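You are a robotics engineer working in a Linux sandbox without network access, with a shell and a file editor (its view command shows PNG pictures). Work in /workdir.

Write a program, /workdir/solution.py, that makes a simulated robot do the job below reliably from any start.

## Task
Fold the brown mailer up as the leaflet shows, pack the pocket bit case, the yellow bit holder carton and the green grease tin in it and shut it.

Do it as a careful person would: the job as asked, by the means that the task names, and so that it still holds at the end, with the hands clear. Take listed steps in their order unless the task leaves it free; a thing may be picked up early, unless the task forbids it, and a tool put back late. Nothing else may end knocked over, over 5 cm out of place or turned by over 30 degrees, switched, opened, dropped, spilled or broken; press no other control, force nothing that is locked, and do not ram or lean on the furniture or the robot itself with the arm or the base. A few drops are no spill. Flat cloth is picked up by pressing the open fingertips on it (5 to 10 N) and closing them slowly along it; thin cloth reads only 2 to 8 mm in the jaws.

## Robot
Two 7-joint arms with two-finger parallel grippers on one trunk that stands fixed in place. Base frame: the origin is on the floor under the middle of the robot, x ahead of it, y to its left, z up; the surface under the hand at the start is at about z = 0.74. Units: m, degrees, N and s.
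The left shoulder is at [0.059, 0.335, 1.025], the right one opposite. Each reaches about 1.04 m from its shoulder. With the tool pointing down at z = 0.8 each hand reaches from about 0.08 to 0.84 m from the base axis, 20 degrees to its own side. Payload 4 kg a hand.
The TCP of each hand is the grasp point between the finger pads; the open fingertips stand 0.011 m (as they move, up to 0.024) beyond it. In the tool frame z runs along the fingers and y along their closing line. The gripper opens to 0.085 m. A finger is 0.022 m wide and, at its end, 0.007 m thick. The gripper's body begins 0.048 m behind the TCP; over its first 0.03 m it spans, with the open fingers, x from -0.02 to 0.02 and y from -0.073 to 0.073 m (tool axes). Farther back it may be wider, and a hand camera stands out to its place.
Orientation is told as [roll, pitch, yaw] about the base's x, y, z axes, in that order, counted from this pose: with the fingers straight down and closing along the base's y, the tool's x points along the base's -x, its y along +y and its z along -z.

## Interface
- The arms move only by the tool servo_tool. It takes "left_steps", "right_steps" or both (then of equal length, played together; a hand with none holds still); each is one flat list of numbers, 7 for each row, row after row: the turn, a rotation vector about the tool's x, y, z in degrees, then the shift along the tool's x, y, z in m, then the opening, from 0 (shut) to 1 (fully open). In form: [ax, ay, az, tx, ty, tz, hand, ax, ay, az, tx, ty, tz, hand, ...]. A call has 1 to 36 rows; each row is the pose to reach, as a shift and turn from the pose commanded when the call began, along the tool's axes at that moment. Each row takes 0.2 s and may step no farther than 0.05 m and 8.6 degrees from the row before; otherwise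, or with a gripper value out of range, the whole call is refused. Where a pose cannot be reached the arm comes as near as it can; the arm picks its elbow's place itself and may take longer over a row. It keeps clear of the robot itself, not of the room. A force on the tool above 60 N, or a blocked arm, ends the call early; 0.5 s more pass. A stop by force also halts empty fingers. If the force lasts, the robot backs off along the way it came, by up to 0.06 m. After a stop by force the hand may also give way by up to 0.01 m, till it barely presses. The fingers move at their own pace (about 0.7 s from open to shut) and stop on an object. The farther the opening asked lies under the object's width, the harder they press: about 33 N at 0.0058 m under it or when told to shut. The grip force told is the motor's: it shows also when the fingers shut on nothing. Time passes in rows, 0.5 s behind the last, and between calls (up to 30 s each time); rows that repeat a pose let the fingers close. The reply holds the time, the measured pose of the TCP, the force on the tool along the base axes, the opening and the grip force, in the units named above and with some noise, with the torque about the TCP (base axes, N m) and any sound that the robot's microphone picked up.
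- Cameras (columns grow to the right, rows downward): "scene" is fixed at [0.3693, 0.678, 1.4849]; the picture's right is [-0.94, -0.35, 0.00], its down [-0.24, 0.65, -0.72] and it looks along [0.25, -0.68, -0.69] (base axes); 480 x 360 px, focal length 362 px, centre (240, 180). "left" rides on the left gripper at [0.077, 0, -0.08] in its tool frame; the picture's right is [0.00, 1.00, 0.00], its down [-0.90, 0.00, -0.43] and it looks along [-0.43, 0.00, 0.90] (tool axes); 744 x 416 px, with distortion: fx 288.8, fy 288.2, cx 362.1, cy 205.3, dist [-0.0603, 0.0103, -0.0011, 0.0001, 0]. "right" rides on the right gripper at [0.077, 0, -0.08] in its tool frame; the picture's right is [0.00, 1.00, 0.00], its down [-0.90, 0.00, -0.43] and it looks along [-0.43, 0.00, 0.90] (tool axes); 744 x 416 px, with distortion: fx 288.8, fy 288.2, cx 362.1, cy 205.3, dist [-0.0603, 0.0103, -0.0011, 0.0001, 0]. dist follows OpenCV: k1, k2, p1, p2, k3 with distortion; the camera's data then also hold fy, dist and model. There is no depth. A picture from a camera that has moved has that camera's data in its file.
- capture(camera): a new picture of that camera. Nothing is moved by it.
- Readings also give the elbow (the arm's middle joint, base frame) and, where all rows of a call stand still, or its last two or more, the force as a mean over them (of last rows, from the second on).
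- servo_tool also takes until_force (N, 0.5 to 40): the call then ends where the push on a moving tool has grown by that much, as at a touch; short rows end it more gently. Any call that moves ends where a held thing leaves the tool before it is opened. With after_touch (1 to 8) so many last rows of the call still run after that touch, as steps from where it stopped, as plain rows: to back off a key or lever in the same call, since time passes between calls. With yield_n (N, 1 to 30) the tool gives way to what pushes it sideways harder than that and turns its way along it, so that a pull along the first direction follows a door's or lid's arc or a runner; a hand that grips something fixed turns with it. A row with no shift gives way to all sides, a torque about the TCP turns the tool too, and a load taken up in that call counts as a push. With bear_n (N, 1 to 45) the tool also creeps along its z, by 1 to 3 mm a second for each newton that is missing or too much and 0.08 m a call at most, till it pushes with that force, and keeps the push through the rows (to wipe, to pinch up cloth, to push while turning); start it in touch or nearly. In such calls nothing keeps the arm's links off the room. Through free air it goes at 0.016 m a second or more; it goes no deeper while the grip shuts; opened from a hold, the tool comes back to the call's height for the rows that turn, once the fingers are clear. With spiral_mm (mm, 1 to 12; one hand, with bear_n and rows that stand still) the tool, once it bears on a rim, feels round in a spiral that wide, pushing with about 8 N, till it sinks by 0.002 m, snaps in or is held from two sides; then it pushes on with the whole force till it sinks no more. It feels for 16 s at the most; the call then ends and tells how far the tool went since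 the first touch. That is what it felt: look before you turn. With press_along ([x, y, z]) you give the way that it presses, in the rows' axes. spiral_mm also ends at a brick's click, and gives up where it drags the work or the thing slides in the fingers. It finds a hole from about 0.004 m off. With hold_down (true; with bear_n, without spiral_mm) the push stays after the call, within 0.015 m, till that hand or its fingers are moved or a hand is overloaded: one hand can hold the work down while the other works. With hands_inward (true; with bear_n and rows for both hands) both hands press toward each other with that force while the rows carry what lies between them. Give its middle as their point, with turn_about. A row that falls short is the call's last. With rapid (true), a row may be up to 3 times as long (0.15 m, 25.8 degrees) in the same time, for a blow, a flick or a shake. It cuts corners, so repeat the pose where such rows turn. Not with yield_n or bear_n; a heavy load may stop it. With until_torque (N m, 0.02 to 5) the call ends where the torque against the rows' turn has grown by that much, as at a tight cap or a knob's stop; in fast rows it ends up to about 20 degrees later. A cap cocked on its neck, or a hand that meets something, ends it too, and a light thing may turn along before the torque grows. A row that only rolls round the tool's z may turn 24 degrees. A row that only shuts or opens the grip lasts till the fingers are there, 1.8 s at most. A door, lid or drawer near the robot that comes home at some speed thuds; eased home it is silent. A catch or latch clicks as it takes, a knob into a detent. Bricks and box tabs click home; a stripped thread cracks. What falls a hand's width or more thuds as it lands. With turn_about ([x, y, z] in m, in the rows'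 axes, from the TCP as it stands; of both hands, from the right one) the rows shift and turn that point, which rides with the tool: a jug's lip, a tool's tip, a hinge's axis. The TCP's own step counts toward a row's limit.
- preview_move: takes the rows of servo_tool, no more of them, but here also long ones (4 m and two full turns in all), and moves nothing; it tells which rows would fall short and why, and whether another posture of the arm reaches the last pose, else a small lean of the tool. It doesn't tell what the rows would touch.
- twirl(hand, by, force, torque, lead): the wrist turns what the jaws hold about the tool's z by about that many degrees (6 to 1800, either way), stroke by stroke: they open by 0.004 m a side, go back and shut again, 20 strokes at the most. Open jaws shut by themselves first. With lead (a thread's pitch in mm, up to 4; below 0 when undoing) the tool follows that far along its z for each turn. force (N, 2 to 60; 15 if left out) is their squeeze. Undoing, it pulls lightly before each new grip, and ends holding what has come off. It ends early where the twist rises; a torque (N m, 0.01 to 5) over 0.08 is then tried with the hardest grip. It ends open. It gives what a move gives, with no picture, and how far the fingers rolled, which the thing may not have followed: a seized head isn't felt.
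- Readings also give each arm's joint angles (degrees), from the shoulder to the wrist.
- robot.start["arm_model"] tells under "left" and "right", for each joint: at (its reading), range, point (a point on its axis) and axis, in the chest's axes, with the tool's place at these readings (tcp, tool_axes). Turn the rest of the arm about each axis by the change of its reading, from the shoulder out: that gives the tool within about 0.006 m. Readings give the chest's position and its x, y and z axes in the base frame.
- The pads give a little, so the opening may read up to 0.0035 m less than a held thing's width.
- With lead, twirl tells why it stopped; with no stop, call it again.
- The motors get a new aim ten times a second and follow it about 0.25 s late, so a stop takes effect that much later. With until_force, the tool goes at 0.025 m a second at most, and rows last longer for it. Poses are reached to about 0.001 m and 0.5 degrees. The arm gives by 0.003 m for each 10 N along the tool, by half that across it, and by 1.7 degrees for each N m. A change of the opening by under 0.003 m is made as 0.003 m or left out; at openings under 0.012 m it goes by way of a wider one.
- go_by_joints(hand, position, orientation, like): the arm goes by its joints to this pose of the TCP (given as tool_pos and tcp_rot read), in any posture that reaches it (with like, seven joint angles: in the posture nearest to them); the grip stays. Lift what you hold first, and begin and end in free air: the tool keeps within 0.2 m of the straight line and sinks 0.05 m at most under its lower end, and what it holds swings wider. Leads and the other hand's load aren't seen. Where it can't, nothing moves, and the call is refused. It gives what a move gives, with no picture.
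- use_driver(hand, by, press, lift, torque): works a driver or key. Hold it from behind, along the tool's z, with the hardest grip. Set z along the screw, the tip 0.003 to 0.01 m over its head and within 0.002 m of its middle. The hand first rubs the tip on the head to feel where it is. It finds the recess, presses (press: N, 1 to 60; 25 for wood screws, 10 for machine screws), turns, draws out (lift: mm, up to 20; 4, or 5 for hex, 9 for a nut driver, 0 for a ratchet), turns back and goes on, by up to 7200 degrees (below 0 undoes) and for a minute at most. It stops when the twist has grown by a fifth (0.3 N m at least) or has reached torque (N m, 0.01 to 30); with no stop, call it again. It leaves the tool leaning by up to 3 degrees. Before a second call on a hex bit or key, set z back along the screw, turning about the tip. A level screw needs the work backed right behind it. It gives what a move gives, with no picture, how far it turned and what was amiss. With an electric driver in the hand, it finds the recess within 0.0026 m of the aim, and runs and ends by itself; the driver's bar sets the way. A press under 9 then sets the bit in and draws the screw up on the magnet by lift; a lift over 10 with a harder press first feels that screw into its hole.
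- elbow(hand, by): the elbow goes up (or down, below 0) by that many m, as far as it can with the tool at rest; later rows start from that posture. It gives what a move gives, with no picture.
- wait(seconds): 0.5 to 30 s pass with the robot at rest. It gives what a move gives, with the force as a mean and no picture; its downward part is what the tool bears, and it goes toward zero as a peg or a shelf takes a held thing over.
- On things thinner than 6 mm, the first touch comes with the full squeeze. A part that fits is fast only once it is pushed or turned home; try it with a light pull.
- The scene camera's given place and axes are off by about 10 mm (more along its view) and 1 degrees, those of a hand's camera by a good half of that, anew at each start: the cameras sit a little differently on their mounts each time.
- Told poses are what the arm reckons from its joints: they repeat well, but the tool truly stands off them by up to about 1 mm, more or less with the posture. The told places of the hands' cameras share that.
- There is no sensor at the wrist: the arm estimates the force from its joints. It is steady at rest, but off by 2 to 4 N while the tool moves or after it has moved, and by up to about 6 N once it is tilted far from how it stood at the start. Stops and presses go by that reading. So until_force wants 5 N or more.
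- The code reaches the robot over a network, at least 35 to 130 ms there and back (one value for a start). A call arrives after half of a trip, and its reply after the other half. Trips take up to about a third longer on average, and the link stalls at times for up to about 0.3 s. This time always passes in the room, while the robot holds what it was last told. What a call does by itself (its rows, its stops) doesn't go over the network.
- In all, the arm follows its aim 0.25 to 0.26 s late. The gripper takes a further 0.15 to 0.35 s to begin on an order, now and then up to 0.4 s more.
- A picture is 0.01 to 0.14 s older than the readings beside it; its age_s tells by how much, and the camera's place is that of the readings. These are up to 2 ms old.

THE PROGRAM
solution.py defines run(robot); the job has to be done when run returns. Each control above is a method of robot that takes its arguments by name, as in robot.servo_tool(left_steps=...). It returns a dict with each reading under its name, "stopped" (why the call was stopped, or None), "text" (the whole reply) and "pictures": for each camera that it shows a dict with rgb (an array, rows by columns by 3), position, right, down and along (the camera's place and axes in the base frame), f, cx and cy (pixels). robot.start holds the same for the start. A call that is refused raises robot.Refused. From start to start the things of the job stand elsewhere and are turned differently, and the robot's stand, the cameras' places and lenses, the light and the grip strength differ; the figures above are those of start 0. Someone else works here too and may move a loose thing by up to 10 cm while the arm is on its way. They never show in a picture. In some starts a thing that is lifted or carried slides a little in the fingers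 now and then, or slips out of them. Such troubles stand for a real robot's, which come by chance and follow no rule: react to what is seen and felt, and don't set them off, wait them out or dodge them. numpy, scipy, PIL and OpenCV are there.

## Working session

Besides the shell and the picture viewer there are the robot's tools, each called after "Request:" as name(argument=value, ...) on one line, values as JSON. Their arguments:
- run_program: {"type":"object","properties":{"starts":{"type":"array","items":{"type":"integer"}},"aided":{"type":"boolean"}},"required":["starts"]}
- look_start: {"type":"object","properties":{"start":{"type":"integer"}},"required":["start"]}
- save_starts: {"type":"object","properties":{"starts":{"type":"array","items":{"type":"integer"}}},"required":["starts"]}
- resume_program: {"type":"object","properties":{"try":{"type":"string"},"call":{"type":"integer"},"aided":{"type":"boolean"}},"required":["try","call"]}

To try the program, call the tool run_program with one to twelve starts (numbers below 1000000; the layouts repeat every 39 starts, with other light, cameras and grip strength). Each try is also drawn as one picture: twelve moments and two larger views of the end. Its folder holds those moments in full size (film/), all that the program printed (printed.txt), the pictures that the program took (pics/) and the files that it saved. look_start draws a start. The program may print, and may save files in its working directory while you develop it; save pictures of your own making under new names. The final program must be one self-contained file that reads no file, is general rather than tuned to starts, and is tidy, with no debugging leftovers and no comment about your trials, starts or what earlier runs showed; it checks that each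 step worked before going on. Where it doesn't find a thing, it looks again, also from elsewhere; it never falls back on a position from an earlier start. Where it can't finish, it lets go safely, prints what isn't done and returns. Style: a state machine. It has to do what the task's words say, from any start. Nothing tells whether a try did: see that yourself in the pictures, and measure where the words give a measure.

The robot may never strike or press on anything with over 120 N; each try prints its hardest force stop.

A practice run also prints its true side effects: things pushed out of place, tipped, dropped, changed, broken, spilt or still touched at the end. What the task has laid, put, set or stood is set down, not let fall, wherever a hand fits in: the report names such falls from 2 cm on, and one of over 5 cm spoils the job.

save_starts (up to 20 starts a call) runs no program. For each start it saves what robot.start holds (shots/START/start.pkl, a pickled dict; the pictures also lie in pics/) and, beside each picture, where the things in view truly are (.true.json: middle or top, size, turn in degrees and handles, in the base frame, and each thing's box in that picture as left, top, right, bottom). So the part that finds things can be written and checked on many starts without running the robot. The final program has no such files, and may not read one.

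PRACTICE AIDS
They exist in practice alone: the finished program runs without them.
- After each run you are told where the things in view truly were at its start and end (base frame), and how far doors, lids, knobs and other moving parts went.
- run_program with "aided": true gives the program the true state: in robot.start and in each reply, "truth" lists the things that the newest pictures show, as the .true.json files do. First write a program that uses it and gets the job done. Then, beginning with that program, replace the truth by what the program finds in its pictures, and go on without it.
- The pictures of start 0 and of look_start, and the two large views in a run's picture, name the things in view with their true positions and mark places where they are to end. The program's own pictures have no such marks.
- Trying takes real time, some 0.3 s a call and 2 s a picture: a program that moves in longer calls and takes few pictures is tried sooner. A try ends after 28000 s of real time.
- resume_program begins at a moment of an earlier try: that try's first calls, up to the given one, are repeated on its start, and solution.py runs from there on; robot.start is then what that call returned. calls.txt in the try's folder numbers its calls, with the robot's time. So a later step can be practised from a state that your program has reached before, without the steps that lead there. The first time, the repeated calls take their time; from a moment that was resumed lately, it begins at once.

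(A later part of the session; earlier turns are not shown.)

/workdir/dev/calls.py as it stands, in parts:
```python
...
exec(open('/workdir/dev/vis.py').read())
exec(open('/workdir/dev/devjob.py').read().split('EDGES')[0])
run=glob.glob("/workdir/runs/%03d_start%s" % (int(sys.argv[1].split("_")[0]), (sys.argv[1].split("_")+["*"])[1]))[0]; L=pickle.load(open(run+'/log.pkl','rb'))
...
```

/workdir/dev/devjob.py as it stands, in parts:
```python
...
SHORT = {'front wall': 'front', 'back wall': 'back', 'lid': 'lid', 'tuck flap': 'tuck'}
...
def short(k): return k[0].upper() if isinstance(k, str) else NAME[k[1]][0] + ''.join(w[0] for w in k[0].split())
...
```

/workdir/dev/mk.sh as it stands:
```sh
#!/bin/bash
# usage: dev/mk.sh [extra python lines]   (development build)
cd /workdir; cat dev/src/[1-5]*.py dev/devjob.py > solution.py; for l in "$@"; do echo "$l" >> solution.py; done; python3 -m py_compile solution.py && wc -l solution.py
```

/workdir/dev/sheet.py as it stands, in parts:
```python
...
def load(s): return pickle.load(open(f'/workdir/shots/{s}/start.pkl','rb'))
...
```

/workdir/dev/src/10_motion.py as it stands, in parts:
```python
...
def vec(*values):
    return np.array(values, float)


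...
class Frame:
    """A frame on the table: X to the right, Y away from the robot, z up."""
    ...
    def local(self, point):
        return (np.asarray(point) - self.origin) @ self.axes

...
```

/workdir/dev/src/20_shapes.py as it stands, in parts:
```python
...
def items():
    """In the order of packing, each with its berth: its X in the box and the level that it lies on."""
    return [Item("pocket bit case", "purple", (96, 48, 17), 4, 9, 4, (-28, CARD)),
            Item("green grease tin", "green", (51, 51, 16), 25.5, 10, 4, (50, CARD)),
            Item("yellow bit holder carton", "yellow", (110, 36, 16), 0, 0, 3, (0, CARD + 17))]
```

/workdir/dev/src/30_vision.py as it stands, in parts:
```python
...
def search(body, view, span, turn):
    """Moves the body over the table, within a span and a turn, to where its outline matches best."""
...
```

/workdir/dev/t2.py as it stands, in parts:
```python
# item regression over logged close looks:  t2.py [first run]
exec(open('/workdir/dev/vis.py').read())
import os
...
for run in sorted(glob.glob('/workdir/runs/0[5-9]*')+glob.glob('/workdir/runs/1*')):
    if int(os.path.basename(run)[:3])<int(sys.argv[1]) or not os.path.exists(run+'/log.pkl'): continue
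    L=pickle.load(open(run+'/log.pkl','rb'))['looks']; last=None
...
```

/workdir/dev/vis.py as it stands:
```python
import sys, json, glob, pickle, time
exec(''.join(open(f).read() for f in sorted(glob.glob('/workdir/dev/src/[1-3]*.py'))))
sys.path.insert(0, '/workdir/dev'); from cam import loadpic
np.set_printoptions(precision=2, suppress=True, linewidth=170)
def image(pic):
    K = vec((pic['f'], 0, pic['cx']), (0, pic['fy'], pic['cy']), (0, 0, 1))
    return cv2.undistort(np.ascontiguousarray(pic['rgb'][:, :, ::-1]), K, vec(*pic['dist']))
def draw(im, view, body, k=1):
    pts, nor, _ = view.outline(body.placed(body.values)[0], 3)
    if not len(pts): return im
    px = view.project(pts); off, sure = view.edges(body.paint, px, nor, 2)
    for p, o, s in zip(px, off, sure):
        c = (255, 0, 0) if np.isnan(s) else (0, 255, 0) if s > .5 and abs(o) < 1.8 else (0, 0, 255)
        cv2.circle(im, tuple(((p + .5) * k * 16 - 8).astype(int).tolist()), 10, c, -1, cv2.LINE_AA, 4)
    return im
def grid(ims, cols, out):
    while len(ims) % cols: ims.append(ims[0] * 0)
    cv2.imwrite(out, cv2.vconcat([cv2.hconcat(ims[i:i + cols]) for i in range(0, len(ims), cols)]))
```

Request:
resume_program(try="055_start21", call=346, aided=true)

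```text
start 21: the program ran to its end; ended at 936 s after 160 calls; force stops 0; side effects: mb grease was dropped, not set down; green grease tin was let fall 5 cm into its place; picture: runs/056_start21/film.png
truly, at the start (base frame, m): brown mailer middle [0.56, -0.155, 0.741], turned -55.0 degrees; pocket bit case middle [0.636, 0.235, 0.748], turned 68.0 degrees; brown mailer inside top [0.563, -0.153, 0.743], turned -55.0 degrees; yellow bit holder carton middle [0.498, -0.438, 0.748], turned 19.0 degrees; green grease tin middle [0.679, -0.448, 0.748], turned 48.0 degrees; brown mailer left inner wall middle [0.449, 0.001, 0.741], turned to -0.0 degrees (shut 90.0, open 0.0); orange stubby screwdriver middle [0.529, -0.605, 0.753], turned 7.0 degrees; brown mailer left wall top middle [0.467, -0.025, 0.741], turned to -0.0 degrees (shut 90.0, open 0.0); brown mailer left front ear middle [0.427, -0.105, 0.741], turned to -0.0 degrees (shut 90.0, open 0.0); brown mailer left outer wall middle [0.486, -0.051, 0.741], turned to -0.0 degrees (shut 90.0, open 0.0); blue screwdriver middle [0.67, -0.615, 0.753], turned 88.0 degrees; brown mailer left back ear middle [0.556, -0.014, 0.741], turned to 0.0 degrees (shut 90.0, open 0.0); green stubby screwdriver middle [0.526, -0.725, 0.753], turned -5.0 degrees; red screwdriver middle [0.675, -0.68, 0.753], turned 94.0 degrees; brown mailer front wall middle [0.494, -0.201, 0.741], turned to 0.0 degrees (shut 90.0, open 0.0); yellow screwdriver middle [0.675, -0.745, 0.753], turned 91.0 degrees
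truly, at the end (base frame, m): brown mailer middle [0.526, -0.067, 0.741], turned -88.0 degrees; pocket bit case middle [0.507, 0.246, 0.748], turned 92.0 degrees; brown mailer inside top [0.53, -0.067, 0.743], turned -88.0 degrees; yellow bit holder carton middle [0.521, -0.079, 0.767], turned 96.0 degrees; green grease tin middle [0.516, -0.091, 0.751], turned -61.0 degrees; brown mailer right lid wing middle [0.582, -0.173, 0.85], turned to 0.0 degrees (shut 90.0, open 0.0); brown mailer right wall top middle [0.528, -0.162, 0.799], turned to 94.5 degrees (shut 90.0, open 0.0); brown mailer right outer wall middle [0.528, -0.165, 0.771], turned to 89.5 degrees (shut 90.0, open 0.0); brown mailer right inner wall middle [0.528, -0.158, 0.771], turned to 84.7 degrees (shut 90.0, open 0.0); brown mailer right back ear middle [0.557, -0.161, 0.769], turned to 89.4 degrees (shut 90.0, open 0.0); brown mailer tuck flap middle [0.581, -0.065, 0.925], turned to 1.2 degrees (shut 90.0, open 0.0); brown mailer lid middle [0.579, -0.065, 0.849], turned to -1.4 degrees (shut 90.0, open 0.0); brown mailer front wall middle [0.474, -0.068, 0.77], turned to 89.4 degrees (shut 90.0, open 0.0); brown mailer back wall middle [0.577, -0.065, 0.771], turned to 89.6 degrees (shut 90.0, open 0.0); orange stubby screwdriver middle [0.529, -0.605, 0.753], turned 7.0 degrees; brown mailer left wall top middle [0.523, 0.028, 0.799], turned to 94.1 degrees (shut 90.0, open 0.0)
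truly, parts that move: brown mailer left inner wall turns from 90 (shut) to 0 (open) degrees: -0 at the start, -0 to 86 on the way, 85.1 at the end; brown mailer left wall top turns from 90 (shut) to 0 (open) degrees: -0 at the start, -0 to 94.2 on the way, 94.1 at the end; brown mailer left front ear turns from 90 (shut) to 0 (open) degrees: -0 at the start, -0 to 89.4 on the way, 89.4 at the end; brown mailer left outer wall turns from 90 (shut) to 0 (open) degrees: -0 at the start, -0 to 90.5 on the way, 89.5 at the end; brown mailer left back ear turns from 90 (shut) to 0 (open) degrees: 0 at the start, 0 to 0 on the way, 0 at the end; brown mailer front wall turns from 90 (shut) to 0 (open) degrees: 0 at the start, 0 to 89.4 on the way, 89.4 at the end; brown mailer right front ear turns from 90 (shut) to 0 (open) degrees: 89.4 at the start, 89.4 to 90 on the way, 89.4 at the end; brown mailer right wall top turns from 90 (shut) to 0 (open) degrees: 94.9 at the start, 93 to 95.1 on the way, 94.5 at the end
n 289 pack: dropped
n 315 pack: dropped
n 363 pack: dropped
HALT
cpu 4
```

```bash
cd /workdir; grep -v "find\| err .*|$" runs/056_start21/log.txt | cut -c1-200
```

```text
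== pack n 277 t 664.8 edge 400.0
#2 n285 measure True green at [ 679. -447.   34.] tilt 0 err [-0.3 -0.9 -0.9] 0.0 pitch 0.3 
#4 n287 measure True green at [ 513. -286.   85.] tilt 0 err [ 0.4 -1.3 -1.5] 0.0 pitch 0.2 
DROP green 68 [ 52. -14.  29.] yaw -85 tilt 86
!! TROUBLE n 289 dropped ['pack:1107', '_dropping:1333']
== seek_item n 299 t 702.3 edge 400.0
== pack n 303 t 711.6 edge 400.0
#11 n311 measure True yellow at [ 497. -438.   31.] tilt 3 err [-0.6 -0.3  1.4] -0.1 pitch 1.4 
#13 n313 measure True yellow at [ 514. -285.   83.] tilt 3 err [ 1.  -1.2  1.3] -0.6 pitch 3.5 
DROP yellow 115 [127. -18.  44.] yaw 0 tilt 44
!! TROUBLE n 315 dropped ['pack:1107', '_dropping:1333']
== seek_item n 325 t 751.0 edge 400.0
#16 n332 nudge [119. -11.] -> [225. -20.] true [127. -18.  44.] yaw 0 tilt 44 -> [137. -18.  40.] yaw 0 tilt 39
#18 n339 nudge [128. -13.] -> [225. -20.] true [137. -18.  40.] yaw 0 tilt 39 -> [156. -19.   8.] yaw 0 tilt 0
#20 n346 nudge [142. -21.] -> [225. -20.] true [156. -19.   8.] yaw 0 tilt 0 -> [239. -17.   8.] yaw -2 tilt 0
== pack n 350 t 822.9 edge 400.0
#26 n359 measure True yellow at [ 514. -312.   34.] tilt 0 err [ 0.  -1.7 -0.2] 0.0 pitch 1.6 
#28 n361 measure True yellow at [ 512. -272.   85.] tilt 0 err [-0.1 -2.  -0.7] 0.8 pitch 1.4 
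DROP yellow 75 [ 69. -17.  66.] yaw 1 tilt 8
!! TROUBLE n 363 dropped ['pack:1107', '_dropping:1333']
== seek_item n 373 t 862.0 edge 400.0
#31 n380 nudge [60. -9.] -> [ 0. -7.] true [ 69. -17.  66.] yaw 1 tilt 8 -> [ 29. -14.  27.] yaw 4 tilt 0
#33 n387 nudge [ 17. -15.] -> [ 0. -7.] true [ 29. -14.  27.] yaw 4 tilt 0 -> [19. -8. 27.] yaw 4 tilt 0
#35 n394 nudge [  7. -10.] -> [ 0. -7.] true [19. -8. 27.] yaw 4 tilt 0 -> [12. -5. 27.] yaw 4 tilt 0
== pack n 398 t 936.1 edge 400.0
== fold_tuck n 398 t 936.1 edge 400.0
```

```bash
cd /workdir; dev/mk.sh; cat > dev/sum.py <<'EOF'
# usage: sum.py RUN  -> per start: troubles, large vision errors, final state
import sys,glob,pickle,re,numpy as np
exec(open('/workdir/dev/vis.py').read()); exec(open('/workdir/dev/devjob.py').read().split('EDGES')[0])
for run in sorted(glob.glob('/workdir/runs/%03d_start*'%int(sys.argv[1]))):
    try: T=open(run+'/log.txt').read().split('\n'); L=pickle.load(open(run+'/log.pkl','rb'))
    except Exception as e: print(run,e); continue
    st=[l for l in T if l.startswith('==')]; s=int(run.split('start')[1]); k=L['calls'][-1]['known']
    line=f"{s}(L{s%39}) last {st[-1].split()[1]} t{L['calls'][-1]['reply']['t']:.0f}"
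    if k:
        m=k['brown mailer']; f=Frame(1000*m['centre'][0],1000*m['centre'][1],m['yaw'])
        line+=' '+' '.join(f"{i.paint[0]}{f.local(1000*vec(*k[i.name]['centre'])).round().astype(int).tolist()}" for i in items() if i.name in k).replace(', ',' ')
        line+=' '+' '.join(f"{short(v)}{k['brown mailer '+n]['now']:.0f}" for n,v in SHORT.items() if short(v) in('L','T','lw','rw','lo','ro'))
    print(line)
    for l in T:
        m=re.search(r'err (\S+) (\S+) (\S+) \|',l)
        if 'TROUBLE' in l or 'nudge' in l or 'LOST' in l or (m and max(abs(float(m[1])),abs(float(m[2])),2*abs(float(m[3])))>3.5): print('   ',l[:220])
EOF
python3 dev/sum.py 54
```

```text
1321 solution.py
21(L21) last shut_lid t706 p[-27 -8 11] g[47 -4 11] y[-3 -6 28] L91 T88 lo90 lw94 ro90 rw93
25(L25) last pack t785 p[-28 -7 11] g[50 -6 11] y[325 26 8] L-2 T1 lo90 lw0 ro90 rw0
    !! TROUBLE n 249 the yellow bit holder carton does not lie still ['pack:1066', 'pick:777']
    !! TROUBLE n 274 the yellow bit holder carton does not lie still ['pack:1066', 'pick:777']
    !! TROUBLE n 301 the yellow bit holder carton does not lie still ['pack:1066', 'pick:777']
    !! TROUBLE n 328 the yellow bit holder carton does not lie still ['pack:1066', 'pick:777']
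37(L37) last make_room t113 p[-312 -83 8] g[201 233 8] y[107 446 8] L-0 T-0 lo-0 lw0 ro-0 rw0
    !! TROUBLE n 29 the yellow bit holder carton lies out of reach ['make_room:886', 'grasp:755']
    !! TROUBLE n 39 the yellow bit holder carton lies out of reach ['make_room:886', 'grasp:755']
    !! TROUBLE n 49 the yellow bit holder carton lies out of reach ['make_room:886', 'grasp:755']
    !! TROUBLE n 59 the yellow bit holder carton lies out of reach ['make_room:886', 'grasp:755']
4(L4) last shut_lid t745 p[-27 -7 11] g[46 -4 11] y[-2 -5 28] L91 T88 lo90 lw93 ro90 rw94
    !! TROUBLE n 218 stopped in row 10 (left hand): the held thing left the tool; the commanded pose is now the measured one ['pack:1075', 'carry:790', 'go:133', 'play:130']
```

Request:
run_program(starts=[37,25,117,127,128,130,148,119,122,124], aided=true)

```text
start 37: the program ran to its end; ended at 715 s after 398 calls; force stops 0; side effects: none; picture: runs/057_start37/film.png
truly, at the start (base frame, m): brown mailer middle [0.566, -0.029, 0.741], turned -118.0 degrees; pocket bit case middle [0.569, 0.277, 0.748], turned 166.0 degrees; brown mailer inside top [0.57, -0.031, 0.743], turned -118.0 degrees; yellow bit holder carton middle [0.91, -0.333, 0.748], turned -52.0 degrees; green grease tin middle [0.677, -0.316, 0.748], turned -67.0 degrees; brown mailer front wall middle [0.495, 0.008, 0.741], turned to 0.0 degrees (shut 90.0, open 0.0); brown mailer left front ear middle [0.551, 0.112, 0.741], turned to -0.0 degrees (shut 90.0, open 0.0); brown mailer right inner wall middle [0.478, -0.199, 0.741], turned to -0.0 degrees (shut 90.0, open 0.0); brown mailer right wall top middle [0.492, -0.171, 0.741], turned to -0.0 degrees (shut 90.0, open 0.0); brown mailer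 left outer wall middle [0.625, 0.084, 0.741], turned to -0.0 degrees (shut 90.0, open 0.0); brown mailer right outer wall middle [0.507, -0.142, 0.741], turned to -0.0 degrees (shut 90.0, open 0.0); brown mailer right back ear middle [0.582, -0.17, 0.741], turned to 0.0 degrees (shut 90.0, open 0.0); brown mailer left wall top middle [0.64, 0.113, 0.741], turned to -0.0 degrees (shut 90.0, open 0.0); brown mailer right front ear middle [0.442, -0.096, 0.741], turned to -0.0 degrees (shut 90.0, open 0.0); brown mailer left inner wall middle [0.655, 0.141, 0.741], turned to -0.0 degrees (shut 90.0, open 0.0); brown mailer right lid wing middle [0.658, -0.199, 0.741], turned to 0.0 degrees (shut 90.0, open 0.0)
truly, at the end (base frame, m): brown mailer middle [0.535, 0.01, 0.741], turned -93.0 degrees; pocket bit case middle [0.531, 0.036, 0.751], turned 86.0 degrees; brown mailer inside top [0.539, 0.009, 0.743], turned -93.0 degrees; yellow bit holder carton middle [0.529, 0.013, 0.768], turned -93.0 degrees; green grease tin middle [0.526, -0.038, 0.751], turned -69.0 degrees; brown mailer right wall top middle [0.529, -0.085, 0.799], turned to 93.6 degrees (shut 90.0, open 0.0); brown mailer left wall top middle [0.541, 0.105, 0.799], turned to 93.6 degrees (shut 90.0, open 0.0); brown mailer right outer wall middle [0.529, -0.089, 0.771], turned to 89.5 degrees (shut 90.0, open 0.0); brown mailer left outer wall middle [0.541, 0.108, 0.771], turned to 89.5 degrees (shut 90.0, open 0.0); brown mailer right lid wing middle [0.531, -0.076, 0.776], turned to 93.3 degrees (shut 90.0, open 0.0); brown mailer right inner wall middle [0.529, -0.081, 0.771], turned to 85.6 degrees (shut 90.0, open 0.0); brown mailer left lid wing middle [0.541, 0.095, 0.776], turned to 93.7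 degrees (shut 90.0, open 0.0); brown mailer left inner wall middle [0.541, 0.101, 0.771], turned to 85.7 degrees (shut 90.0, open 0.0); brown mailer lid middle [0.535, 0.01, 0.797], turned to 91.4 degrees (shut 90.0, open 0.0); brown mailer front wall middle [0.483, 0.013, 0.77], turned to 89.2 degrees (shut 90.0, open 0.0); brown mailer tuck flap middle [0.486, 0.013, 0.769], turned to 88.2 degrees (shut 90.0, open 0.0)
truly, parts that move: brown mailer front wall turns from 90 (shut) to 0 (open) degrees: 0 at the start, -1.7 to 151.3 on the way, 89.2 at the end; brown mailer left front ear turns from 90 (shut) to 0 (open) degrees: -0 at the start, -46 to 149.8 on the way, 89.4 at the end; brown mailer right inner wall turns from 90 (shut) to 0 (open) degrees: -0 at the start, -0 to 109.8 on the way, 85.6 at the end; brown mailer right wall top turns from 90 (shut) to 0 (open) degrees: -0 at the start, -0.6 to 97.4 on the way, 93.6 at the end; brown mailer left outer wall turns from 90 (shut) to 0 (open) degrees: -0 at the start, -0 to 90.4 on the way, 89.5 at the end; brown mailer right outer wall turns from 90 (shut) to 0 (open) degrees: -0 at the start, -0 to 90.4 on the way, 89.5 at the end; brown mailer right back ear turns from 90 (shut) to 0 (open) degrees: 0 at the start, -3.2 to 138 on the way, 89.5 at the end; brown mailer left wall top turns from 90 (shut) to 0 (open) degrees: -0 at the start, -0.1 to 98.4 on the way, 93.6 at the end
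The mailer is folded, packed and shut.
cpu 14

start 25: the program ran to its end; ended at 769 s after 464 calls; force stops 0; side effects: none; picture: runs/057_start25/film.png
truly, at the start (base frame, m): brown mailer middle [0.436, 0.014, 0.741], turned -73.0 degrees; pocket bit case middle [0.535, 0.298, 0.748], turned 149.0 degrees; brown mailer inside top [0.44, 0.016, 0.743], turned -73.0 degrees; yellow bit holder carton middle [0.545, -0.322, 0.748], turned 8.0 degrees; green grease tin middle [0.646, -0.394, 0.748], turned -87.0 degrees; brown mailer left back ear middle [0.477, 0.15, 0.741], turned to 0.0 degrees (shut 90.0, open 0.0); brown mailer left outer wall middle [0.398, 0.136, 0.741], turned to -0.0 degrees (shut 90.0, open 0.0); brown mailer left wall top middle [0.389, 0.167, 0.741], turned to -0.0 degrees (shut 90.0, open 0.0); brown mailer back wall middle [0.513, 0.038, 0.741], turned to -0.0 degrees (shut 90.0, open 0.0); brown mailer left inner wall middle [0.379, 0.197, 0.741], turned to -0.0 degrees (shut 90.0, open 0.0); brown mailer left front ear middle [0.326, 0.103, 0.741], turned to -0.0 degrees (shut 90.0, open 0.0); brown mailer left lid wing middle [0.556, 0.165, 0.741], turned to 0.0 degrees (shut 90.0, open 0.0); brown mailer front wall middle [0.359, -0.009, 0.741], turned to 0.0 degrees (shut 90.0, open 0.0); brown mailer lid middle [0.588, 0.062, 0.741], turned to -0.0 degrees (shut 90.0, open 0.0); brown mailer right front ear middle [0.395, -0.121, 0.741], turned to -0.0 degrees (shut 90.0, open 0.0); brown mailer right inner wall middle [0.493, -0.168, 0.741], turned to -0.0 degrees (shut 90.0, open 0.0)
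truly, at the end (base frame, m): brown mailer middle [0.498, -0.001, 0.741], turned -84.0 degrees; pocket bit case middle [0.489, 0.02, 0.751], turned 98.0 degrees; brown mailer inside top [0.502, -0.001, 0.743], turned -84.0 degrees; yellow bit holder carton middle [0.492, -0.005, 0.768], turned 97.0 degrees; green grease tin middle [0.498, -0.053, 0.751], turned -80.0 degrees; brown mailer left wall top middle [0.488, 0.094, 0.799], turned to 92.7 degrees (shut 90.0, open 0.0); brown mailer right wall top middle [0.508, -0.096, 0.799], turned to 92.3 degrees (shut 90.0, open 0.0); brown mailer left outer wall middle [0.488, 0.097, 0.771], turned to 89.5 degrees (shut 90.0, open 0.0); brown mailer right front ear middle [0.479, -0.099, 0.769], turned to 89.4 degrees (shut 90.0, open 0.0); brown mailer left lid wing middle [0.49, 0.084, 0.776], turned to 93.3 degrees (shut 90.0, open 0.0); brown mailer left inner wall middle [0.489, 0.09, 0.771], turned to 86.6 degrees (shut 90.0, open 0.0); brown mailer right outer wall middle [0.509, -0.099, 0.771], turned to 89.5 degrees (shut 90.0, open 0.0); brown mailer right lid wing middle [0.508, -0.086, 0.776], turned to 93.2 degrees (shut 90.0, open 0.0); brown mailer right inner wall middle [0.508, -0.092, 0.771], turned to 87.0 degrees (shut 90.0, open 0.0); brown mailer right back ear middle [0.537, -0.093, 0.769], turned to 89.5 degrees (shut 90.0, open 0.0); brown mailer lid middle [0.499, -0.001, 0.797], turned to 91.3 degrees (shut 90.0, open 0.0)
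truly, parts that move: brown mailer left back ear turns from 90 (shut) to 0 (open) degrees: 0 at the start, -1.2 to 142.1 on the way, 89.5 at the end; brown mailer left outer wall turns from 90 (shut) to 0 (open) degrees: -0 at the start, -0 to 90.4 on the way, 89.5 at the end; brown mailer left wall top turns from 90 (shut) to 0 (open) degrees: -0 at the start, -0.1 to 98.8 on the way, 92.7 at the end; brown mailer back wall turns from 90 (shut) to 0 (open) degrees: -0 at the start, -0.8 to 92.2 on the way, 91.3 at the end; brown mailer left inner wall turns from 90 (shut) to 0 (open) degrees: -0 at the start, -0 to 109.8 on the way, 86.6 at the end; brown mailer left front ear turns from 90 (shut) to 0 (open) degrees: -0 at the start, -70.3 to 151.4 on the way, 89.4 at the end; brown mailer left lid wing turns from 90 (shut) to 0 (open) degrees: 0 at the start, 0 to 172 on the way, 93.3 at the end; brown mailer front wall turns from 90 (shut) to 0 (open) degrees: 0 at the start, -1.8 to 158.5 on the way, 89.1 at the end
n 242 pack: the yellow bit holder carton does not lie still
n 268 pack: the yellow bit holder carton does not lie still
The mailer is folded, packed and shut.
cpu 21

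start 117: the program ran to its end; ended at 699 s after 378 calls; force stops 0; side effects: none; picture: runs/057_start117/film.png
truly, at the start (base frame, m): brown mailer middle [0.589, 0.018, 0.741], turned -85.0 degrees; pocket bit case middle [0.532, 0.337, 0.748], turned -11.0 degrees; brown mailer inside top [0.593, 0.018, 0.743], turned -85.0 degrees; yellow bit holder carton middle [0.712, -0.355, 0.748], turned 133.0 degrees; green grease tin middle [0.851, -0.302, 0.748], turned -95.0 degrees; brown mailer right inner wall middle [0.607, -0.173, 0.741], turned to -0.0 degrees (shut 90.0, open 0.0); brown mailer right front ear middle [0.521, -0.107, 0.741], turned to -0.0 degrees (shut 90.0, open 0.0); brown mailer right wall top middle [0.604, -0.142, 0.741], turned to -0.0 degrees (shut 90.0, open 0.0); brown mailer left front ear middle [0.5, 0.127, 0.741], turned to -0.0 degrees (shut 90.0, open 0.0); brown mailer right outer wall middle [0.601, -0.109, 0.741], turned to -0.0 degrees (shut 90.0, open 0.0); orange stubby screwdriver middle [0.579, -0.505, 0.753], turned 7.0 degrees; brown mailer front wall middle [0.509, 0.01, 0.741], turned to 0.0 degrees (shut 90.0, open 0.0); brown mailer left outer wall middle [0.578, 0.144, 0.741], turned to -0.0 degrees (shut 90.0, open 0.0); brown mailer left wall top middle [0.575, 0.177, 0.741], turned to -0.0 degrees (shut 90.0, open 0.0); brown mailer left inner wall middle [0.572, 0.208, 0.741], turned to -0.0 degrees (shut 90.0, open 0.0); brown mailer right back ear middle [0.679, -0.092, 0.741], turned to 0.0 degrees (shut 90.0, open 0.0)
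truly, at the end (base frame, m): brown mailer middle [0.542, 0.001, 0.741], turned -93.0 degrees; pocket bit case middle [0.536, 0.026, 0.751], turned -92.0 degrees; brown mailer inside top [0.546, 0.001, 0.743], turned -93.0 degrees; yellow bit holder carton middle [0.536, 0.002, 0.768], turned 88.0 degrees; green grease tin middle [0.536, -0.047, 0.751], turned -102.0 degrees; brown mailer right wall top middle [0.537, -0.094, 0.799], turned to 92.4 degrees (shut 90.0, open 0.0); brown mailer left wall top middle [0.547, 0.096, 0.799], turned to 92.8 degrees (shut 90.0, open 0.0); brown mailer right outer wall middle [0.537, -0.097, 0.771], turned to 89.5 degrees (shut 90.0, open 0.0); brown mailer left outer wall middle [0.547, 0.1, 0.771], turned to 89.5 degrees (shut 90.0, open 0.0); brown mailer right lid wing middle [0.539, -0.085, 0.776], turned to 93.3 degrees (shut 90.0, open 0.0); brown mailer right inner wall middle [0.537, -0.09, 0.771], turned to 86.9 degrees (shut 90.0, open 0.0); brown mailer left lid wing middle [0.547, 0.087, 0.776], turned to 93.5 degrees (shut 90.0, open 0.0); brown mailer left inner wall middle [0.547, 0.092, 0.771], turned to 86.4 degrees (shut 90.0, open 0.0); brown mailer lid middle [0.542, 0.001, 0.797], turned to 91.3 degrees (shut 90.0, open 0.0); brown mailer front wall middle [0.49, 0.004, 0.77], turned to 89.1 degrees (shut 90.0, open 0.0); brown mailer tuck flap middle [0.493, 0.004, 0.769], turned to 88.2 degrees (shut 90.0, open 0.0)
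truly, parts that move: brown mailer right inner wall turns from 90 (shut) to 0 (open) degrees: -0 at the start, -0 to 110 on the way, 86.9 at the end; brown mailer right front ear turns from 90 (shut) to 0 (open) degrees: -0 at the start, -42.5 to 149.9 on the way, 89.4 at the end; brown mailer right wall top turns from 90 (shut) to 0 (open) degrees: -0 at the start, -0.6 to 98.7 on the way, 92.4 at the end; brown mailer left front ear turns from 90 (shut) to 0 (open) degrees: -0 at the start, -42.5 to 153.2 on the way, 89.4 at the end; brown mailer right outer wall turns from 90 (shut) to 0 (open) degrees: -0 at the start, -0 to 90.4 on the way, 89.5 at the end; brown mailer front wall turns from 90 (shut) to 0 (open) degrees: 0 at the start, -1.9 to 150.3 on the way, 89.1 at the end; brown mailer left outer wall turns from 90 (shut) to 0 (open) degrees: -0 at the start, -0 to 90.4 on the way, 89.5 at the end; brown mailer left wall top turns from 90 (shut) to 0 (open) degrees: -0 at the start, -0.1 to 94 on the way, 92.8 at the end
The mailer is folded, packed and shut.
cpu 13

start 127: the program ran to its end; ended at 741 s after 397 calls; force stops 0; side effects: none; picture: runs/057_start127/film.png
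truly, at the start (base frame, m): brown mailer middle [0.559, 0.102, 0.741], turned -85.0 degrees; pocket bit case middle [0.672, 0.423, 0.748], turned 100.0 degrees; brown mailer inside top [0.563, 0.102, 0.743], turned -85.0 degrees; yellow bit holder carton middle [0.616, -0.202, 0.748], turned -21.0 degrees; green grease tin middle [0.796, -0.104, 0.748], turned 64.0 degrees; brown mailer left inner wall middle [0.543, 0.292, 0.741], turned to -0.0 degrees (shut 90.0, open 0.0); brown mailer left wall top middle [0.545, 0.261, 0.741], turned to -0.0 degrees (shut 90.0, open 0.0); brown mailer left outer wall middle [0.548, 0.229, 0.741], turned to -0.0 degrees (shut 90.0, open 0.0); brown mailer left back ear middle [0.628, 0.225, 0.741], turned to 0.0 degrees (shut 90.0, open 0.0); brown mailer left front ear middle [0.47, 0.212, 0.741], turned to -0.0 degrees (shut 90.0, open 0.0); brown mailer left lid wing middle [0.709, 0.223, 0.741], turned to 0.0 degrees (shut 90.0, open 0.0); brown mailer right front ear middle [0.49, -0.022, 0.741], turned to -0.0 degrees (shut 90.0, open 0.0); brown mailer right inner wall middle [0.575, -0.089, 0.741], turned to -0.0 degrees (shut 90.0, open 0.0); brown mailer right wall top middle [0.572, -0.058, 0.741], turned to -0.0 degrees (shut 90.0, open 0.0); brown mailer right outer wall middle [0.57, -0.025, 0.741], turned to -0.0 degrees (shut 90.0, open 0.0); brown mailer back wall middle [0.639, 0.108, 0.741], turned to -0.0 degrees (shut 90.0, open 0.0)
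truly, at the end (base frame, m): brown mailer middle [0.536, 0.014, 0.741], turned -90.0 degrees; pocket bit case middle [0.53, 0.039, 0.751], turned 91.0 degrees; brown mailer inside top [0.54, 0.014, 0.743], turned -90.0 degrees; yellow bit holder carton middle [0.529, 0.015, 0.768], turned -88.0 degrees; green grease tin middle [0.532, -0.035, 0.751], turned 63.0 degrees; brown mailer left wall top middle [0.536, 0.109, 0.799], turned to 93.7 degrees (shut 90.0, open 0.0); brown mailer right wall top middle [0.537, -0.081, 0.799], turned to 93.0 degrees (shut 90.0, open 0.0); brown mailer left outer wall middle [0.536, 0.113, 0.771], turned to 89.5 degrees (shut 90.0, open 0.0); brown mailer right outer wall middle [0.537, -0.084, 0.771], turned to 89.5 degrees (shut 90.0, open 0.0); brown mailer left lid wing middle [0.537, 0.1, 0.776], turned to 93.7 degrees (shut 90.0, open 0.0); brown mailer left inner wall middle [0.536, 0.106, 0.771], turned to 85.6 degrees (shut 90.0, open 0.0); brown mailer right inner wall middle [0.537, -0.077, 0.771], turned to 86.3 degrees (shut 90.0, open 0.0); brown mailer right lid wing middle [0.538, -0.071, 0.776], turned to 94.0 degrees (shut 90.0, open 0.0); brown mailer right back ear middle [0.565, -0.081, 0.769], turned to 89.5 degrees (shut 90.0, open 0.0); brown mailer lid middle [0.537, 0.014, 0.797], turned to 91.4 degrees (shut 90.0, open 0.0); brown mailer front wall middle [0.484, 0.014, 0.77], turned to 89.2 degrees (shut 90.0, open 0.0)
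truly, parts that move: brown mailer left inner wall turns from 90 (shut) to 0 (open) degrees: -0 at the start, -0 to 101.5 on the way, 85.6 at the end; brown mailer left wall top turns from 90 (shut) to 0 (open) degrees: -0 at the start, -0.1 to 98.6 on the way, 93.7 at the end; brown mailer left outer wall turns from 90 (shut) to 0 (open) degrees: -0 at the start, -0 to 90.4 on the way, 89.5 at the end; brown mailer left back ear turns from 90 (shut) to 0 (open) degrees: 0 at the start, -1.2 to 139.8 on the way, 89.4 at the end; brown mailer left front ear turns from 90 (shut) to 0 (open) degrees: -0 at the start, -46.6 to 148.6 on the way, 89.4 at the end; brown mailer left lid wing turns from 90 (shut) to 0 (open) degrees: 0 at the start, -0.1 to 172 on the way, 93.7 at the end; brown mailer right front ear turns from 90 (shut) to 0 (open) degrees: -0 at the start, -46.6 to 149.8 on the way, 89.4 at the end; brown mailer right inner wall turns from 90 (shut) to 0 (open) degrees: -0 at the start, -0 to 109.7 on the way, 86.3 at the end
The mailer is folded, packed and shut.
cpu 13

start 128: the program ran to its end; ended at 746 s after 405 calls; force stops 0; side effects: none; picture: runs/057_start128/film.png
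truly, at the start (base frame, m): brown mailer middle [0.566, -0.179, 0.741], turned -61.0 degrees; pocket bit case middle [0.524, 0.261, 0.748], turned -80.0 degrees; brown mailer inside top [0.57, -0.177, 0.743], turned -61.0 degrees; yellow bit holder carton middle [0.584, -0.463, 0.748], turned 142.0 degrees; green grease tin middle [0.777, -0.351, 0.748], turned -39.0 degrees; brown mailer left inner wall middle [0.473, -0.012, 0.741], turned to -0.0 degrees (shut 90.0, open 0.0); orange stubby screwdriver middle [0.529, -0.605, 0.753], turned 7.0 degrees; brown mailer left wall top middle [0.488, -0.04, 0.741], turned to -0.0 degrees (shut 90.0, open 0.0); brown mailer left outer wall middle [0.504, -0.068, 0.741], turned to -0.0 degrees (shut 90.0, open 0.0); brown mailer left back ear middle [0.578, -0.038, 0.741], turned to 0.0 degrees (shut 90.0, open 0.0); blue screwdriver middle [0.67, -0.615, 0.753], turned 88.0 degrees; brown mailer right front ear middle [0.554, -0.32, 0.741], turned to -0.0 degrees (shut 90.0, open 0.0); brown mailer left front ear middle [0.44, -0.115, 0.741], turned to -0.0 degrees (shut 90.0, open 0.0); brown mailer left lid wing middle [0.653, -0.007, 0.741], turned to 0.0 degrees (shut 90.0, open 0.0); green stubby screwdriver middle [0.526, -0.725, 0.753], turned -5.0 degrees; brown mailer right inner wall middle [0.66, -0.346, 0.741], turned to -0.0 degrees (shut 90.0, open 0.0)
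truly, at the end (base frame, m): brown mailer middle [0.499, 0.004, 0.741], turned -92.0 degrees; pocket bit case middle [0.493, 0.025, 0.751], turned -92.0 degrees; brown mailer inside top [0.503, 0.003, 0.743], turned -92.0 degrees; yellow bit holder carton middle [0.494, 0.0, 0.768], turned 89.0 degrees; green grease tin middle [0.491, -0.048, 0.751], turned -42.0 degrees; brown mailer right wall top middle [0.495, -0.092, 0.799], turned to 93.2 degrees (shut 90.0, open 0.0); brown mailer left wall top middle [0.503, 0.099, 0.799], turned to 93.5 degrees (shut 90.0, open 0.0); brown mailer right outer wall middle [0.495, -0.095, 0.771], turned to 89.5 degrees (shut 90.0, open 0.0); brown mailer left outer wall middle [0.504, 0.102, 0.771], turned to 89.5 degrees (shut 90.0, open 0.0); brown mailer right lid wing middle [0.497, -0.082, 0.776], turned to 93.2 degrees (shut 90.0, open 0.0); brown mailer right inner wall middle [0.495, -0.088, 0.771], turned to 86.1 degrees (shut 90.0, open 0.0); brown mailer left lid wing middle [0.504, 0.089, 0.776], turned to 93.0 degrees (shut 90.0, open 0.0); brown mailer left inner wall middle [0.503, 0.095, 0.771], turned to 85.8 degrees (shut 90.0, open 0.0); brown mailer lid middle [0.5, 0.004, 0.797], turned to 91.4 degrees (shut 90.0, open 0.0); brown mailer front wall middle [0.448, 0.006, 0.77], turned to 89.2 degrees (shut 90.0, open 0.0); brown mailer tuck flap middle [0.451, 0.006, 0.769], turned to 88.1 degrees (shut 90.0, open 0.0)
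truly, parts that move: brown mailer left inner wall turns from 90 (shut) to 0 (open) degrees: -0 at the start, -0 to 103 on the way, 85.8 at the end; brown mailer left wall top turns from 90 (shut) to 0 (open) degrees: -0 at the start, -0.1 to 99 on the way, 93.5 at the end; brown mailer left outer wall turns from 90 (shut) to 0 (open) degrees: -0 at the start, -0 to 90.4 on the way, 89.5 at the end; brown mailer left back ear turns from 90 (shut) to 0 (open) degrees: 0 at the start, -1.2 to 134.2 on the way, 89.5 at the end; brown mailer right front ear turns from 90 (shut) to 0 (open) degrees: -0 at the start, -46.3 to 150.5 on the way, 89.4 at the end; brown mailer left front ear turns from 90 (shut) to 0 (open) degrees: -0 at the start, -46.3 to 150.1 on the way, 89.4 at the end; brown mailer left lid wing turns from 90 (shut) to 0 (open) degrees: 0 at the start, -0.6 to 172 on the way, 93 at the end; brown mailer right inner wall turns from 90 (shut) to 0 (open) degrees: -0 at the start, -0 to 110.6 on the way, 86.1 at the end
n 107 fold_ears: the right back ear does not stay in
The mailer is folded, packed and shut.
cpu 13

start 130: the program ran to its end; ended at 774 s after 435 calls; force stops 0; side effects: none; picture: runs/057_start130/film.png
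truly, at the start (base frame, m): brown mailer middle [0.55, 0.039, 0.741], turned -81.0 degrees; pocket bit case middle [0.592, 0.375, 0.748], turned -179.0 degrees; brown mailer inside top [0.554, 0.04, 0.743], turned -81.0 degrees; yellow bit holder carton middle [0.815, -0.342, 0.748], turned 114.0 degrees; green grease tin middle [0.601, -0.365, 0.748], turned 153.0 degrees; brown mailer left wall top middle [0.526, 0.197, 0.741], turned to -0.0 degrees (shut 90.0, open 0.0); brown mailer left outer wall middle [0.531, 0.165, 0.741], turned to -0.0 degrees (shut 90.0, open 0.0); brown mailer right inner wall middle [0.58, -0.15, 0.741], turned to -0.0 degrees (shut 90.0, open 0.0); brown mailer left inner wall middle [0.521, 0.228, 0.741], turned to -0.0 degrees (shut 90.0, open 0.0); brown mailer right wall top middle [0.575, -0.119, 0.741], turned to -0.0 degrees (shut 90.0, open 0.0); brown mailer left front ear middle [0.454, 0.143, 0.741], turned to -0.0 degrees (shut 90.0, open 0.0); brown mailer right front ear middle [0.49, -0.089, 0.741], turned to -0.0 degrees (shut 90.0, open 0.0); brown mailer right outer wall middle [0.57, -0.087, 0.741], turned to -0.0 degrees (shut 90.0, open 0.0); brown mailer left back ear middle [0.611, 0.168, 0.741], turned to 0.0 degrees (shut 90.0, open 0.0); brown mailer front wall middle [0.471, 0.027, 0.741], turned to 0.0 degrees (shut 90.0, open 0.0); brown mailer right back ear middle [0.647, -0.064, 0.741], turned to 0.0 degrees (shut 90.0, open 0.0)
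truly, at the end (base frame, m): brown mailer middle [0.554, 0.01, 0.741], turned -91.0 degrees; pocket bit case middle [0.549, 0.036, 0.751], turned -90.0 degrees; brown mailer inside top [0.558, 0.01, 0.743], turned -91.0 degrees; yellow bit holder carton middle [0.55, 0.008, 0.768], turned 90.0 degrees; green grease tin middle [0.549, -0.038, 0.751], turned 151.0 degrees; brown mailer right wall top middle [0.552, -0.085, 0.799], turned to 93.0 degrees (shut 90.0, open 0.0); brown mailer left wall top middle [0.556, 0.106, 0.799], turned to 93.5 degrees (shut 90.0, open 0.0); brown mailer right outer wall middle [0.552, -0.088, 0.771], turned to 89.5 degrees (shut 90.0, open 0.0); brown mailer left outer wall middle [0.556, 0.109, 0.771], turned to 89.5 degrees (shut 90.0, open 0.0); brown mailer right lid wing middle [0.554, -0.076, 0.776], turned to 93.0 degrees (shut 90.0, open 0.0); brown mailer right inner wall middle [0.552, -0.081, 0.771], turned to 86.3 degrees (shut 90.0, open 0.0); brown mailer left lid wing middle [0.557, 0.096, 0.776], turned to 92.9 degrees (shut 90.0, open 0.0); brown mailer left inner wall middle [0.556, 0.102, 0.771], turned to 85.8 degrees (shut 90.0, open 0.0); brown mailer right back ear middle [0.581, -0.085, 0.769], turned to 89.5 degrees (shut 90.0, open 0.0); brown mailer lid middle [0.555, 0.01, 0.797], turned to 91.4 degrees (shut 90.0, open 0.0); brown mailer front wall middle [0.502, 0.011, 0.77], turned to 89.2 degrees (shut 90.0, open 0.0)
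truly, parts that move: brown mailer left wall top turns from 90 (shut) to 0 (open) degrees: -0 at the start, -0.1 to 98.9 on the way, 93.5 at the end; brown mailer left outer wall turns from 90 (shut) to 0 (open) degrees: -0 at the start, -0 to 90.4 on the way, 89.5 at the end; brown mailer right inner wall turns from 90 (shut) to 0 (open) degrees: -0 at the start, -0 to 110.2 on the way, 86.3 at the end; brown mailer left inner wall turns from 90 (shut) to 0 (open) degrees: -0 at the start, -0 to 109.9 on the way, 85.8 at the end; brown mailer right wall top turns from 90 (shut) to 0 (open) degrees: -0 at the start, -0.6 to 98.5 on the way, 93 at the end; brown mailer left front ear turns from 90 (shut) to 0 (open) degrees: -0 at the start, -68 to 146.5 on the way, 89.4 at the end; brown mailer right front ear turns from 90 (shut) to 0 (open) degrees: -0 at the start, -68 to 147.4 on the way, 89.4 at the end; brown mailer right outer wall turns from 90 (shut) to 0 (open) degrees: -0 at the start, -0 to 90.4 on the way, 89.5 at the end
n 107 fold_ears: the right back ear does not stay in
n 260 pack: stopped in row 11 (right hand): the held thing left the tool; the commanded pose is now the measured one
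The mailer is folded, packed and shut.
cpu 13

start 148: the program ran to its end; ended at 579 s after 312 calls; force stops 0; side effects: none; picture: runs/057_start148/film.png
truly, at the start (base frame, m): brown mailer middle [0.616, 0.098, 0.741], turned -73.0 degrees; pocket bit case middle [0.568, 0.465, 0.748], turned -94.0 degrees; brown mailer inside top [0.619, 0.099, 0.743], turned -73.0 degrees; yellow bit holder carton middle [0.74, -0.226, 0.748], turned -27.0 degrees; green grease tin middle [0.804, -0.071, 0.748], turned 131.0 degrees; brown mailer left inner wall middle [0.559, 0.281, 0.741], turned to -0.0 degrees (shut 90.0, open 0.0); brown mailer right front ear middle [0.575, -0.037, 0.741], turned to -0.0 degrees (shut 90.0, open 0.0); brown mailer left wall top middle [0.568, 0.251, 0.741], turned to -0.0 degrees (shut 90.0, open 0.0); brown mailer left front ear middle [0.505, 0.187, 0.741], turned to -0.0 degrees (shut 90.0, open 0.0); brown mailer left outer wall middle [0.578, 0.22, 0.741], turned to -0.0 degrees (shut 90.0, open 0.0); brown mailer right inner wall middle [0.672, -0.085, 0.741], turned to -0.0 degrees (shut 90.0, open 0.0); orange stubby screwdriver middle [0.579, -0.405, 0.753], turned 7.0 degrees; brown mailer right wall top middle [0.663, -0.055, 0.741], turned to -0.0 degrees (shut 90.0, open 0.0); brown mailer right outer wall middle [0.653, -0.024, 0.741], turned to -0.0 degrees (shut 90.0, open 0.0); brown mailer left back ear middle [0.656, 0.234, 0.741], turned to 0.0 degrees (shut 90.0, open 0.0); brown mailer front wall middle [0.539, 0.074, 0.741], turned to 0.0 degrees (shut 90.0, open 0.0)
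truly, at the end (base frame, m): brown mailer middle [0.542, 0.013, 0.741], turned -92.0 degrees; pocket bit case middle [0.568, 0.465, 0.748], turned -94.0 degrees; brown mailer inside top [0.546, 0.013, 0.743], turned -92.0 degrees; yellow bit holder carton middle [0.74, -0.226, 0.748], turned -27.0 degrees; green grease tin middle [0.672, -0.276, 0.748], turned 131.0 degrees; orange stubby screwdriver middle [0.579, -0.405, 0.753], turned 7.0 degrees; green stubby screwdriver middle [0.576, -0.525, 0.753], turned -5.0 degrees; brown mailer left inner wall middle [0.549, 0.196, 0.77], turned to 36.3 degrees (shut 90.0, open 0.0); blue screwdriver middle [0.72, -0.415, 0.753], turned 88.0 degrees; brown mailer left lid wing middle [0.599, 0.119, 0.85], turned to 0.1 degrees (shut 90.0, open 0.0); brown mailer left wall top middle [0.548, 0.173, 0.75], turned to -0.4 degrees (shut 90.0, open 0.0); brown mailer right lid wing middle [0.591, -0.097, 0.85], turned to 0.0 degrees (shut 90.0, open 0.0); red screwdriver middle [0.725, -0.48, 0.753], turned 94.0 degrees; brown mailer left front ear middle [0.516, 0.112, 0.769], turned to 82.9 degrees (shut 90.0, open 0.0); brown mailer left outer wall middle [0.547, 0.14, 0.745], turned to 7.6 degrees (shut 90.0, open 0.0); brown mailer right wall top middle [0.539, -0.082, 0.799], turned to 93.2 degrees (shut 90.0, open 0.0)
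truly, parts that move: brown mailer left inner wall turns from 90 (shut) to 0 (open) degrees: -0 at the start, -0 to 70 on the way, 36.3 at the end; brown mailer right front ear turns from 90 (shut) to 0 (open) degrees: -0 at the start, -58 to 147.9 on the way, 89.4 at the end; brown mailer left wall top turns from 90 (shut) to 0 (open) degrees: -0 at the start, -1.2 to 13.9 on the way, -0.4 at the end; brown mailer left front ear turns from 90 (shut) to 0 (open) degrees: -0 at the start, -58 to 148.9 on the way, 82.9 at the end; brown mailer left outer wall turns from 90 (shut) to 0 (open) degrees: -0 at the start, -0 to 19.8 on the way, 7.6 at the end; brown mailer right inner wall turns from 90 (shut) to 0 (open) degrees: -0 at the start, -0 to 109.7 on the way, 86.1 at the end; brown mailer right wall top turns from 90 (shut) to 0 (open) degrees: -0 at the start, -0.6 to 96.5 on the way, 93.2 at the end; brown mailer right outer wall turns from 90 (shut) to 0 (open) degrees: -0 at the start, -0 to 90.4 on the way, 89.5 at the end
n 180 crease_side_wall: the left side flap does not stay bent
n 202 crease_side_wall: the left side flap does not stay bent
n 224 crease_side_wall: the left side flap does not stay bent
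n 246 crease_side_wall: the left side flap does not stay bent
Not done: crease side wall and the steps after it.
cpu 9

start 119: the program ran to its end; ended at 704 s after 379 calls; force stops 0; side effects: none; picture: runs/057_start119/film.png
truly, at the start (base frame, m): brown mailer middle [0.545, 0.002, 0.741], turned -91.0 degrees; pocket bit case middle [0.517, 0.359, 0.748], turned -120.0 degrees; brown mailer inside top [0.549, 0.002, 0.743], turned -91.0 degrees; yellow bit holder carton middle [0.738, -0.197, 0.748], turned -112.0 degrees; green grease tin middle [0.467, -0.307, 0.748], turned -146.0 degrees; brown mailer left front ear middle [0.469, 0.121, 0.741], turned to -0.0 degrees (shut 90.0, open 0.0); brown mailer left outer wall middle [0.549, 0.129, 0.741], turned to -0.0 degrees (shut 90.0, open 0.0); brown mailer left wall top middle [0.55, 0.161, 0.741], turned to -0.0 degrees (shut 90.0, open 0.0); brown mailer left inner wall middle [0.55, 0.193, 0.741], turned to -0.0 degrees (shut 90.0, open 0.0); brown mailer front wall middle [0.465, 0.004, 0.741], turned to 0.0 degrees (shut 90.0, open 0.0); brown mailer right front ear middle [0.463, -0.114, 0.741], turned to -0.0 degrees (shut 90.0, open 0.0); brown mailer right inner wall middle [0.541, -0.19, 0.741], turned to -0.0 degrees (shut 90.0, open 0.0); brown mailer left back ear middle [0.628, 0.117, 0.741], turned to 0.0 degrees (shut 90.0, open 0.0); brown mailer right wall top middle [0.541, -0.158, 0.741], turned to -0.0 degrees (shut 90.0, open 0.0); brown mailer right outer wall middle [0.542, -0.126, 0.741], turned to -0.0 degrees (shut 90.0, open 0.0); brown mailer back wall middle [0.626, 0.0, 0.741], turned to -0.0 degrees (shut 90.0, open 0.0)
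truly, at the end (base frame, m): brown mailer middle [0.506, 0.007, 0.741], turned -91.0 degrees; pocket bit case middle [0.5, 0.031, 0.751], turned -90.0 degrees; brown mailer inside top [0.51, 0.007, 0.743], turned -91.0 degrees; yellow bit holder carton middle [0.5, 0.007, 0.768], turned -90.0 degrees; green grease tin middle [0.502, -0.042, 0.751], turned -155.0 degrees; brown mailer right wall top middle [0.504, -0.088, 0.799], turned to 92.1 degrees (shut 90.0, open 0.0); brown mailer left wall top middle [0.508, 0.102, 0.799], turned to 93.0 degrees (shut 90.0, open 0.0); brown mailer right outer wall middle [0.504, -0.092, 0.771], turned to 89.5 degrees (shut 90.0, open 0.0); brown mailer left outer wall middle [0.508, 0.105, 0.771], turned to 89.5 degrees (shut 90.0, open 0.0); brown mailer right lid wing middle [0.505, -0.079, 0.776], turned to 93.5 degrees (shut 90.0, open 0.0); brown mailer right inner wall middle [0.504, -0.085, 0.771], turned to 87.1 degrees (shut 90.0, open 0.0); brown mailer left lid wing middle [0.508, 0.093, 0.776], turned to 93.1 degrees (shut 90.0, open 0.0); brown mailer left inner wall middle [0.508, 0.098, 0.771], turned to 86.3 degrees (shut 90.0, open 0.0); brown mailer right back ear middle [0.532, -0.089, 0.769], turned to 89.5 degrees (shut 90.0, open 0.0); brown mailer lid middle [0.506, 0.007, 0.797], turned to 91.4 degrees (shut 90.0, open 0.0); brown mailer front wall middle [0.454, 0.008, 0.77], turned to 89.2 degrees (shut 90.0, open 0.0)
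truly, parts that move: brown mailer left front ear turns from 90 (shut) to 0 (open) degrees: -0 at the start, -66.8 to 148.1 on the way, 89.4 at the end; brown mailer left outer wall turns from 90 (shut) to 0 (open) degrees: -0 at the start, -0 to 90.4 on the way, 89.5 at the end; brown mailer left wall top turns from 90 (shut) to 0 (open) degrees: -0 at the start, -0.1 to 96.2 on the way, 93 at the end; brown mailer left inner wall turns from 90 (shut) to 0 (open) degrees: -0 at the start, -0 to 110.3 on the way, 86.3 at the end; brown mailer front wall turns from 90 (shut) to 0 (open) degrees: 0 at the start, -1.5 to 157.6 on the way, 89.2 at the end; brown mailer right front ear turns from 90 (shut) to 0 (open) degrees: -0 at the start, -66.8 to 150.2 on the way, 89.4 at the end; brown mailer right inner wall turns from 90 (shut) to 0 (open) degrees: -0 at the start, -0 to 110.1 on the way, 87.1 at the end; brown mailer left back ear turns from 90 (shut) to 0 (open) degrees: 0 at the start, -1.2 to 140.5 on the way, 89.5 at the end
The mailer is folded, packed and shut.
cpu 12

start 122: the program ran to its end; ended at 672 s after 372 calls; force stops 0; side effects: none; picture: runs/057_start122/film.png
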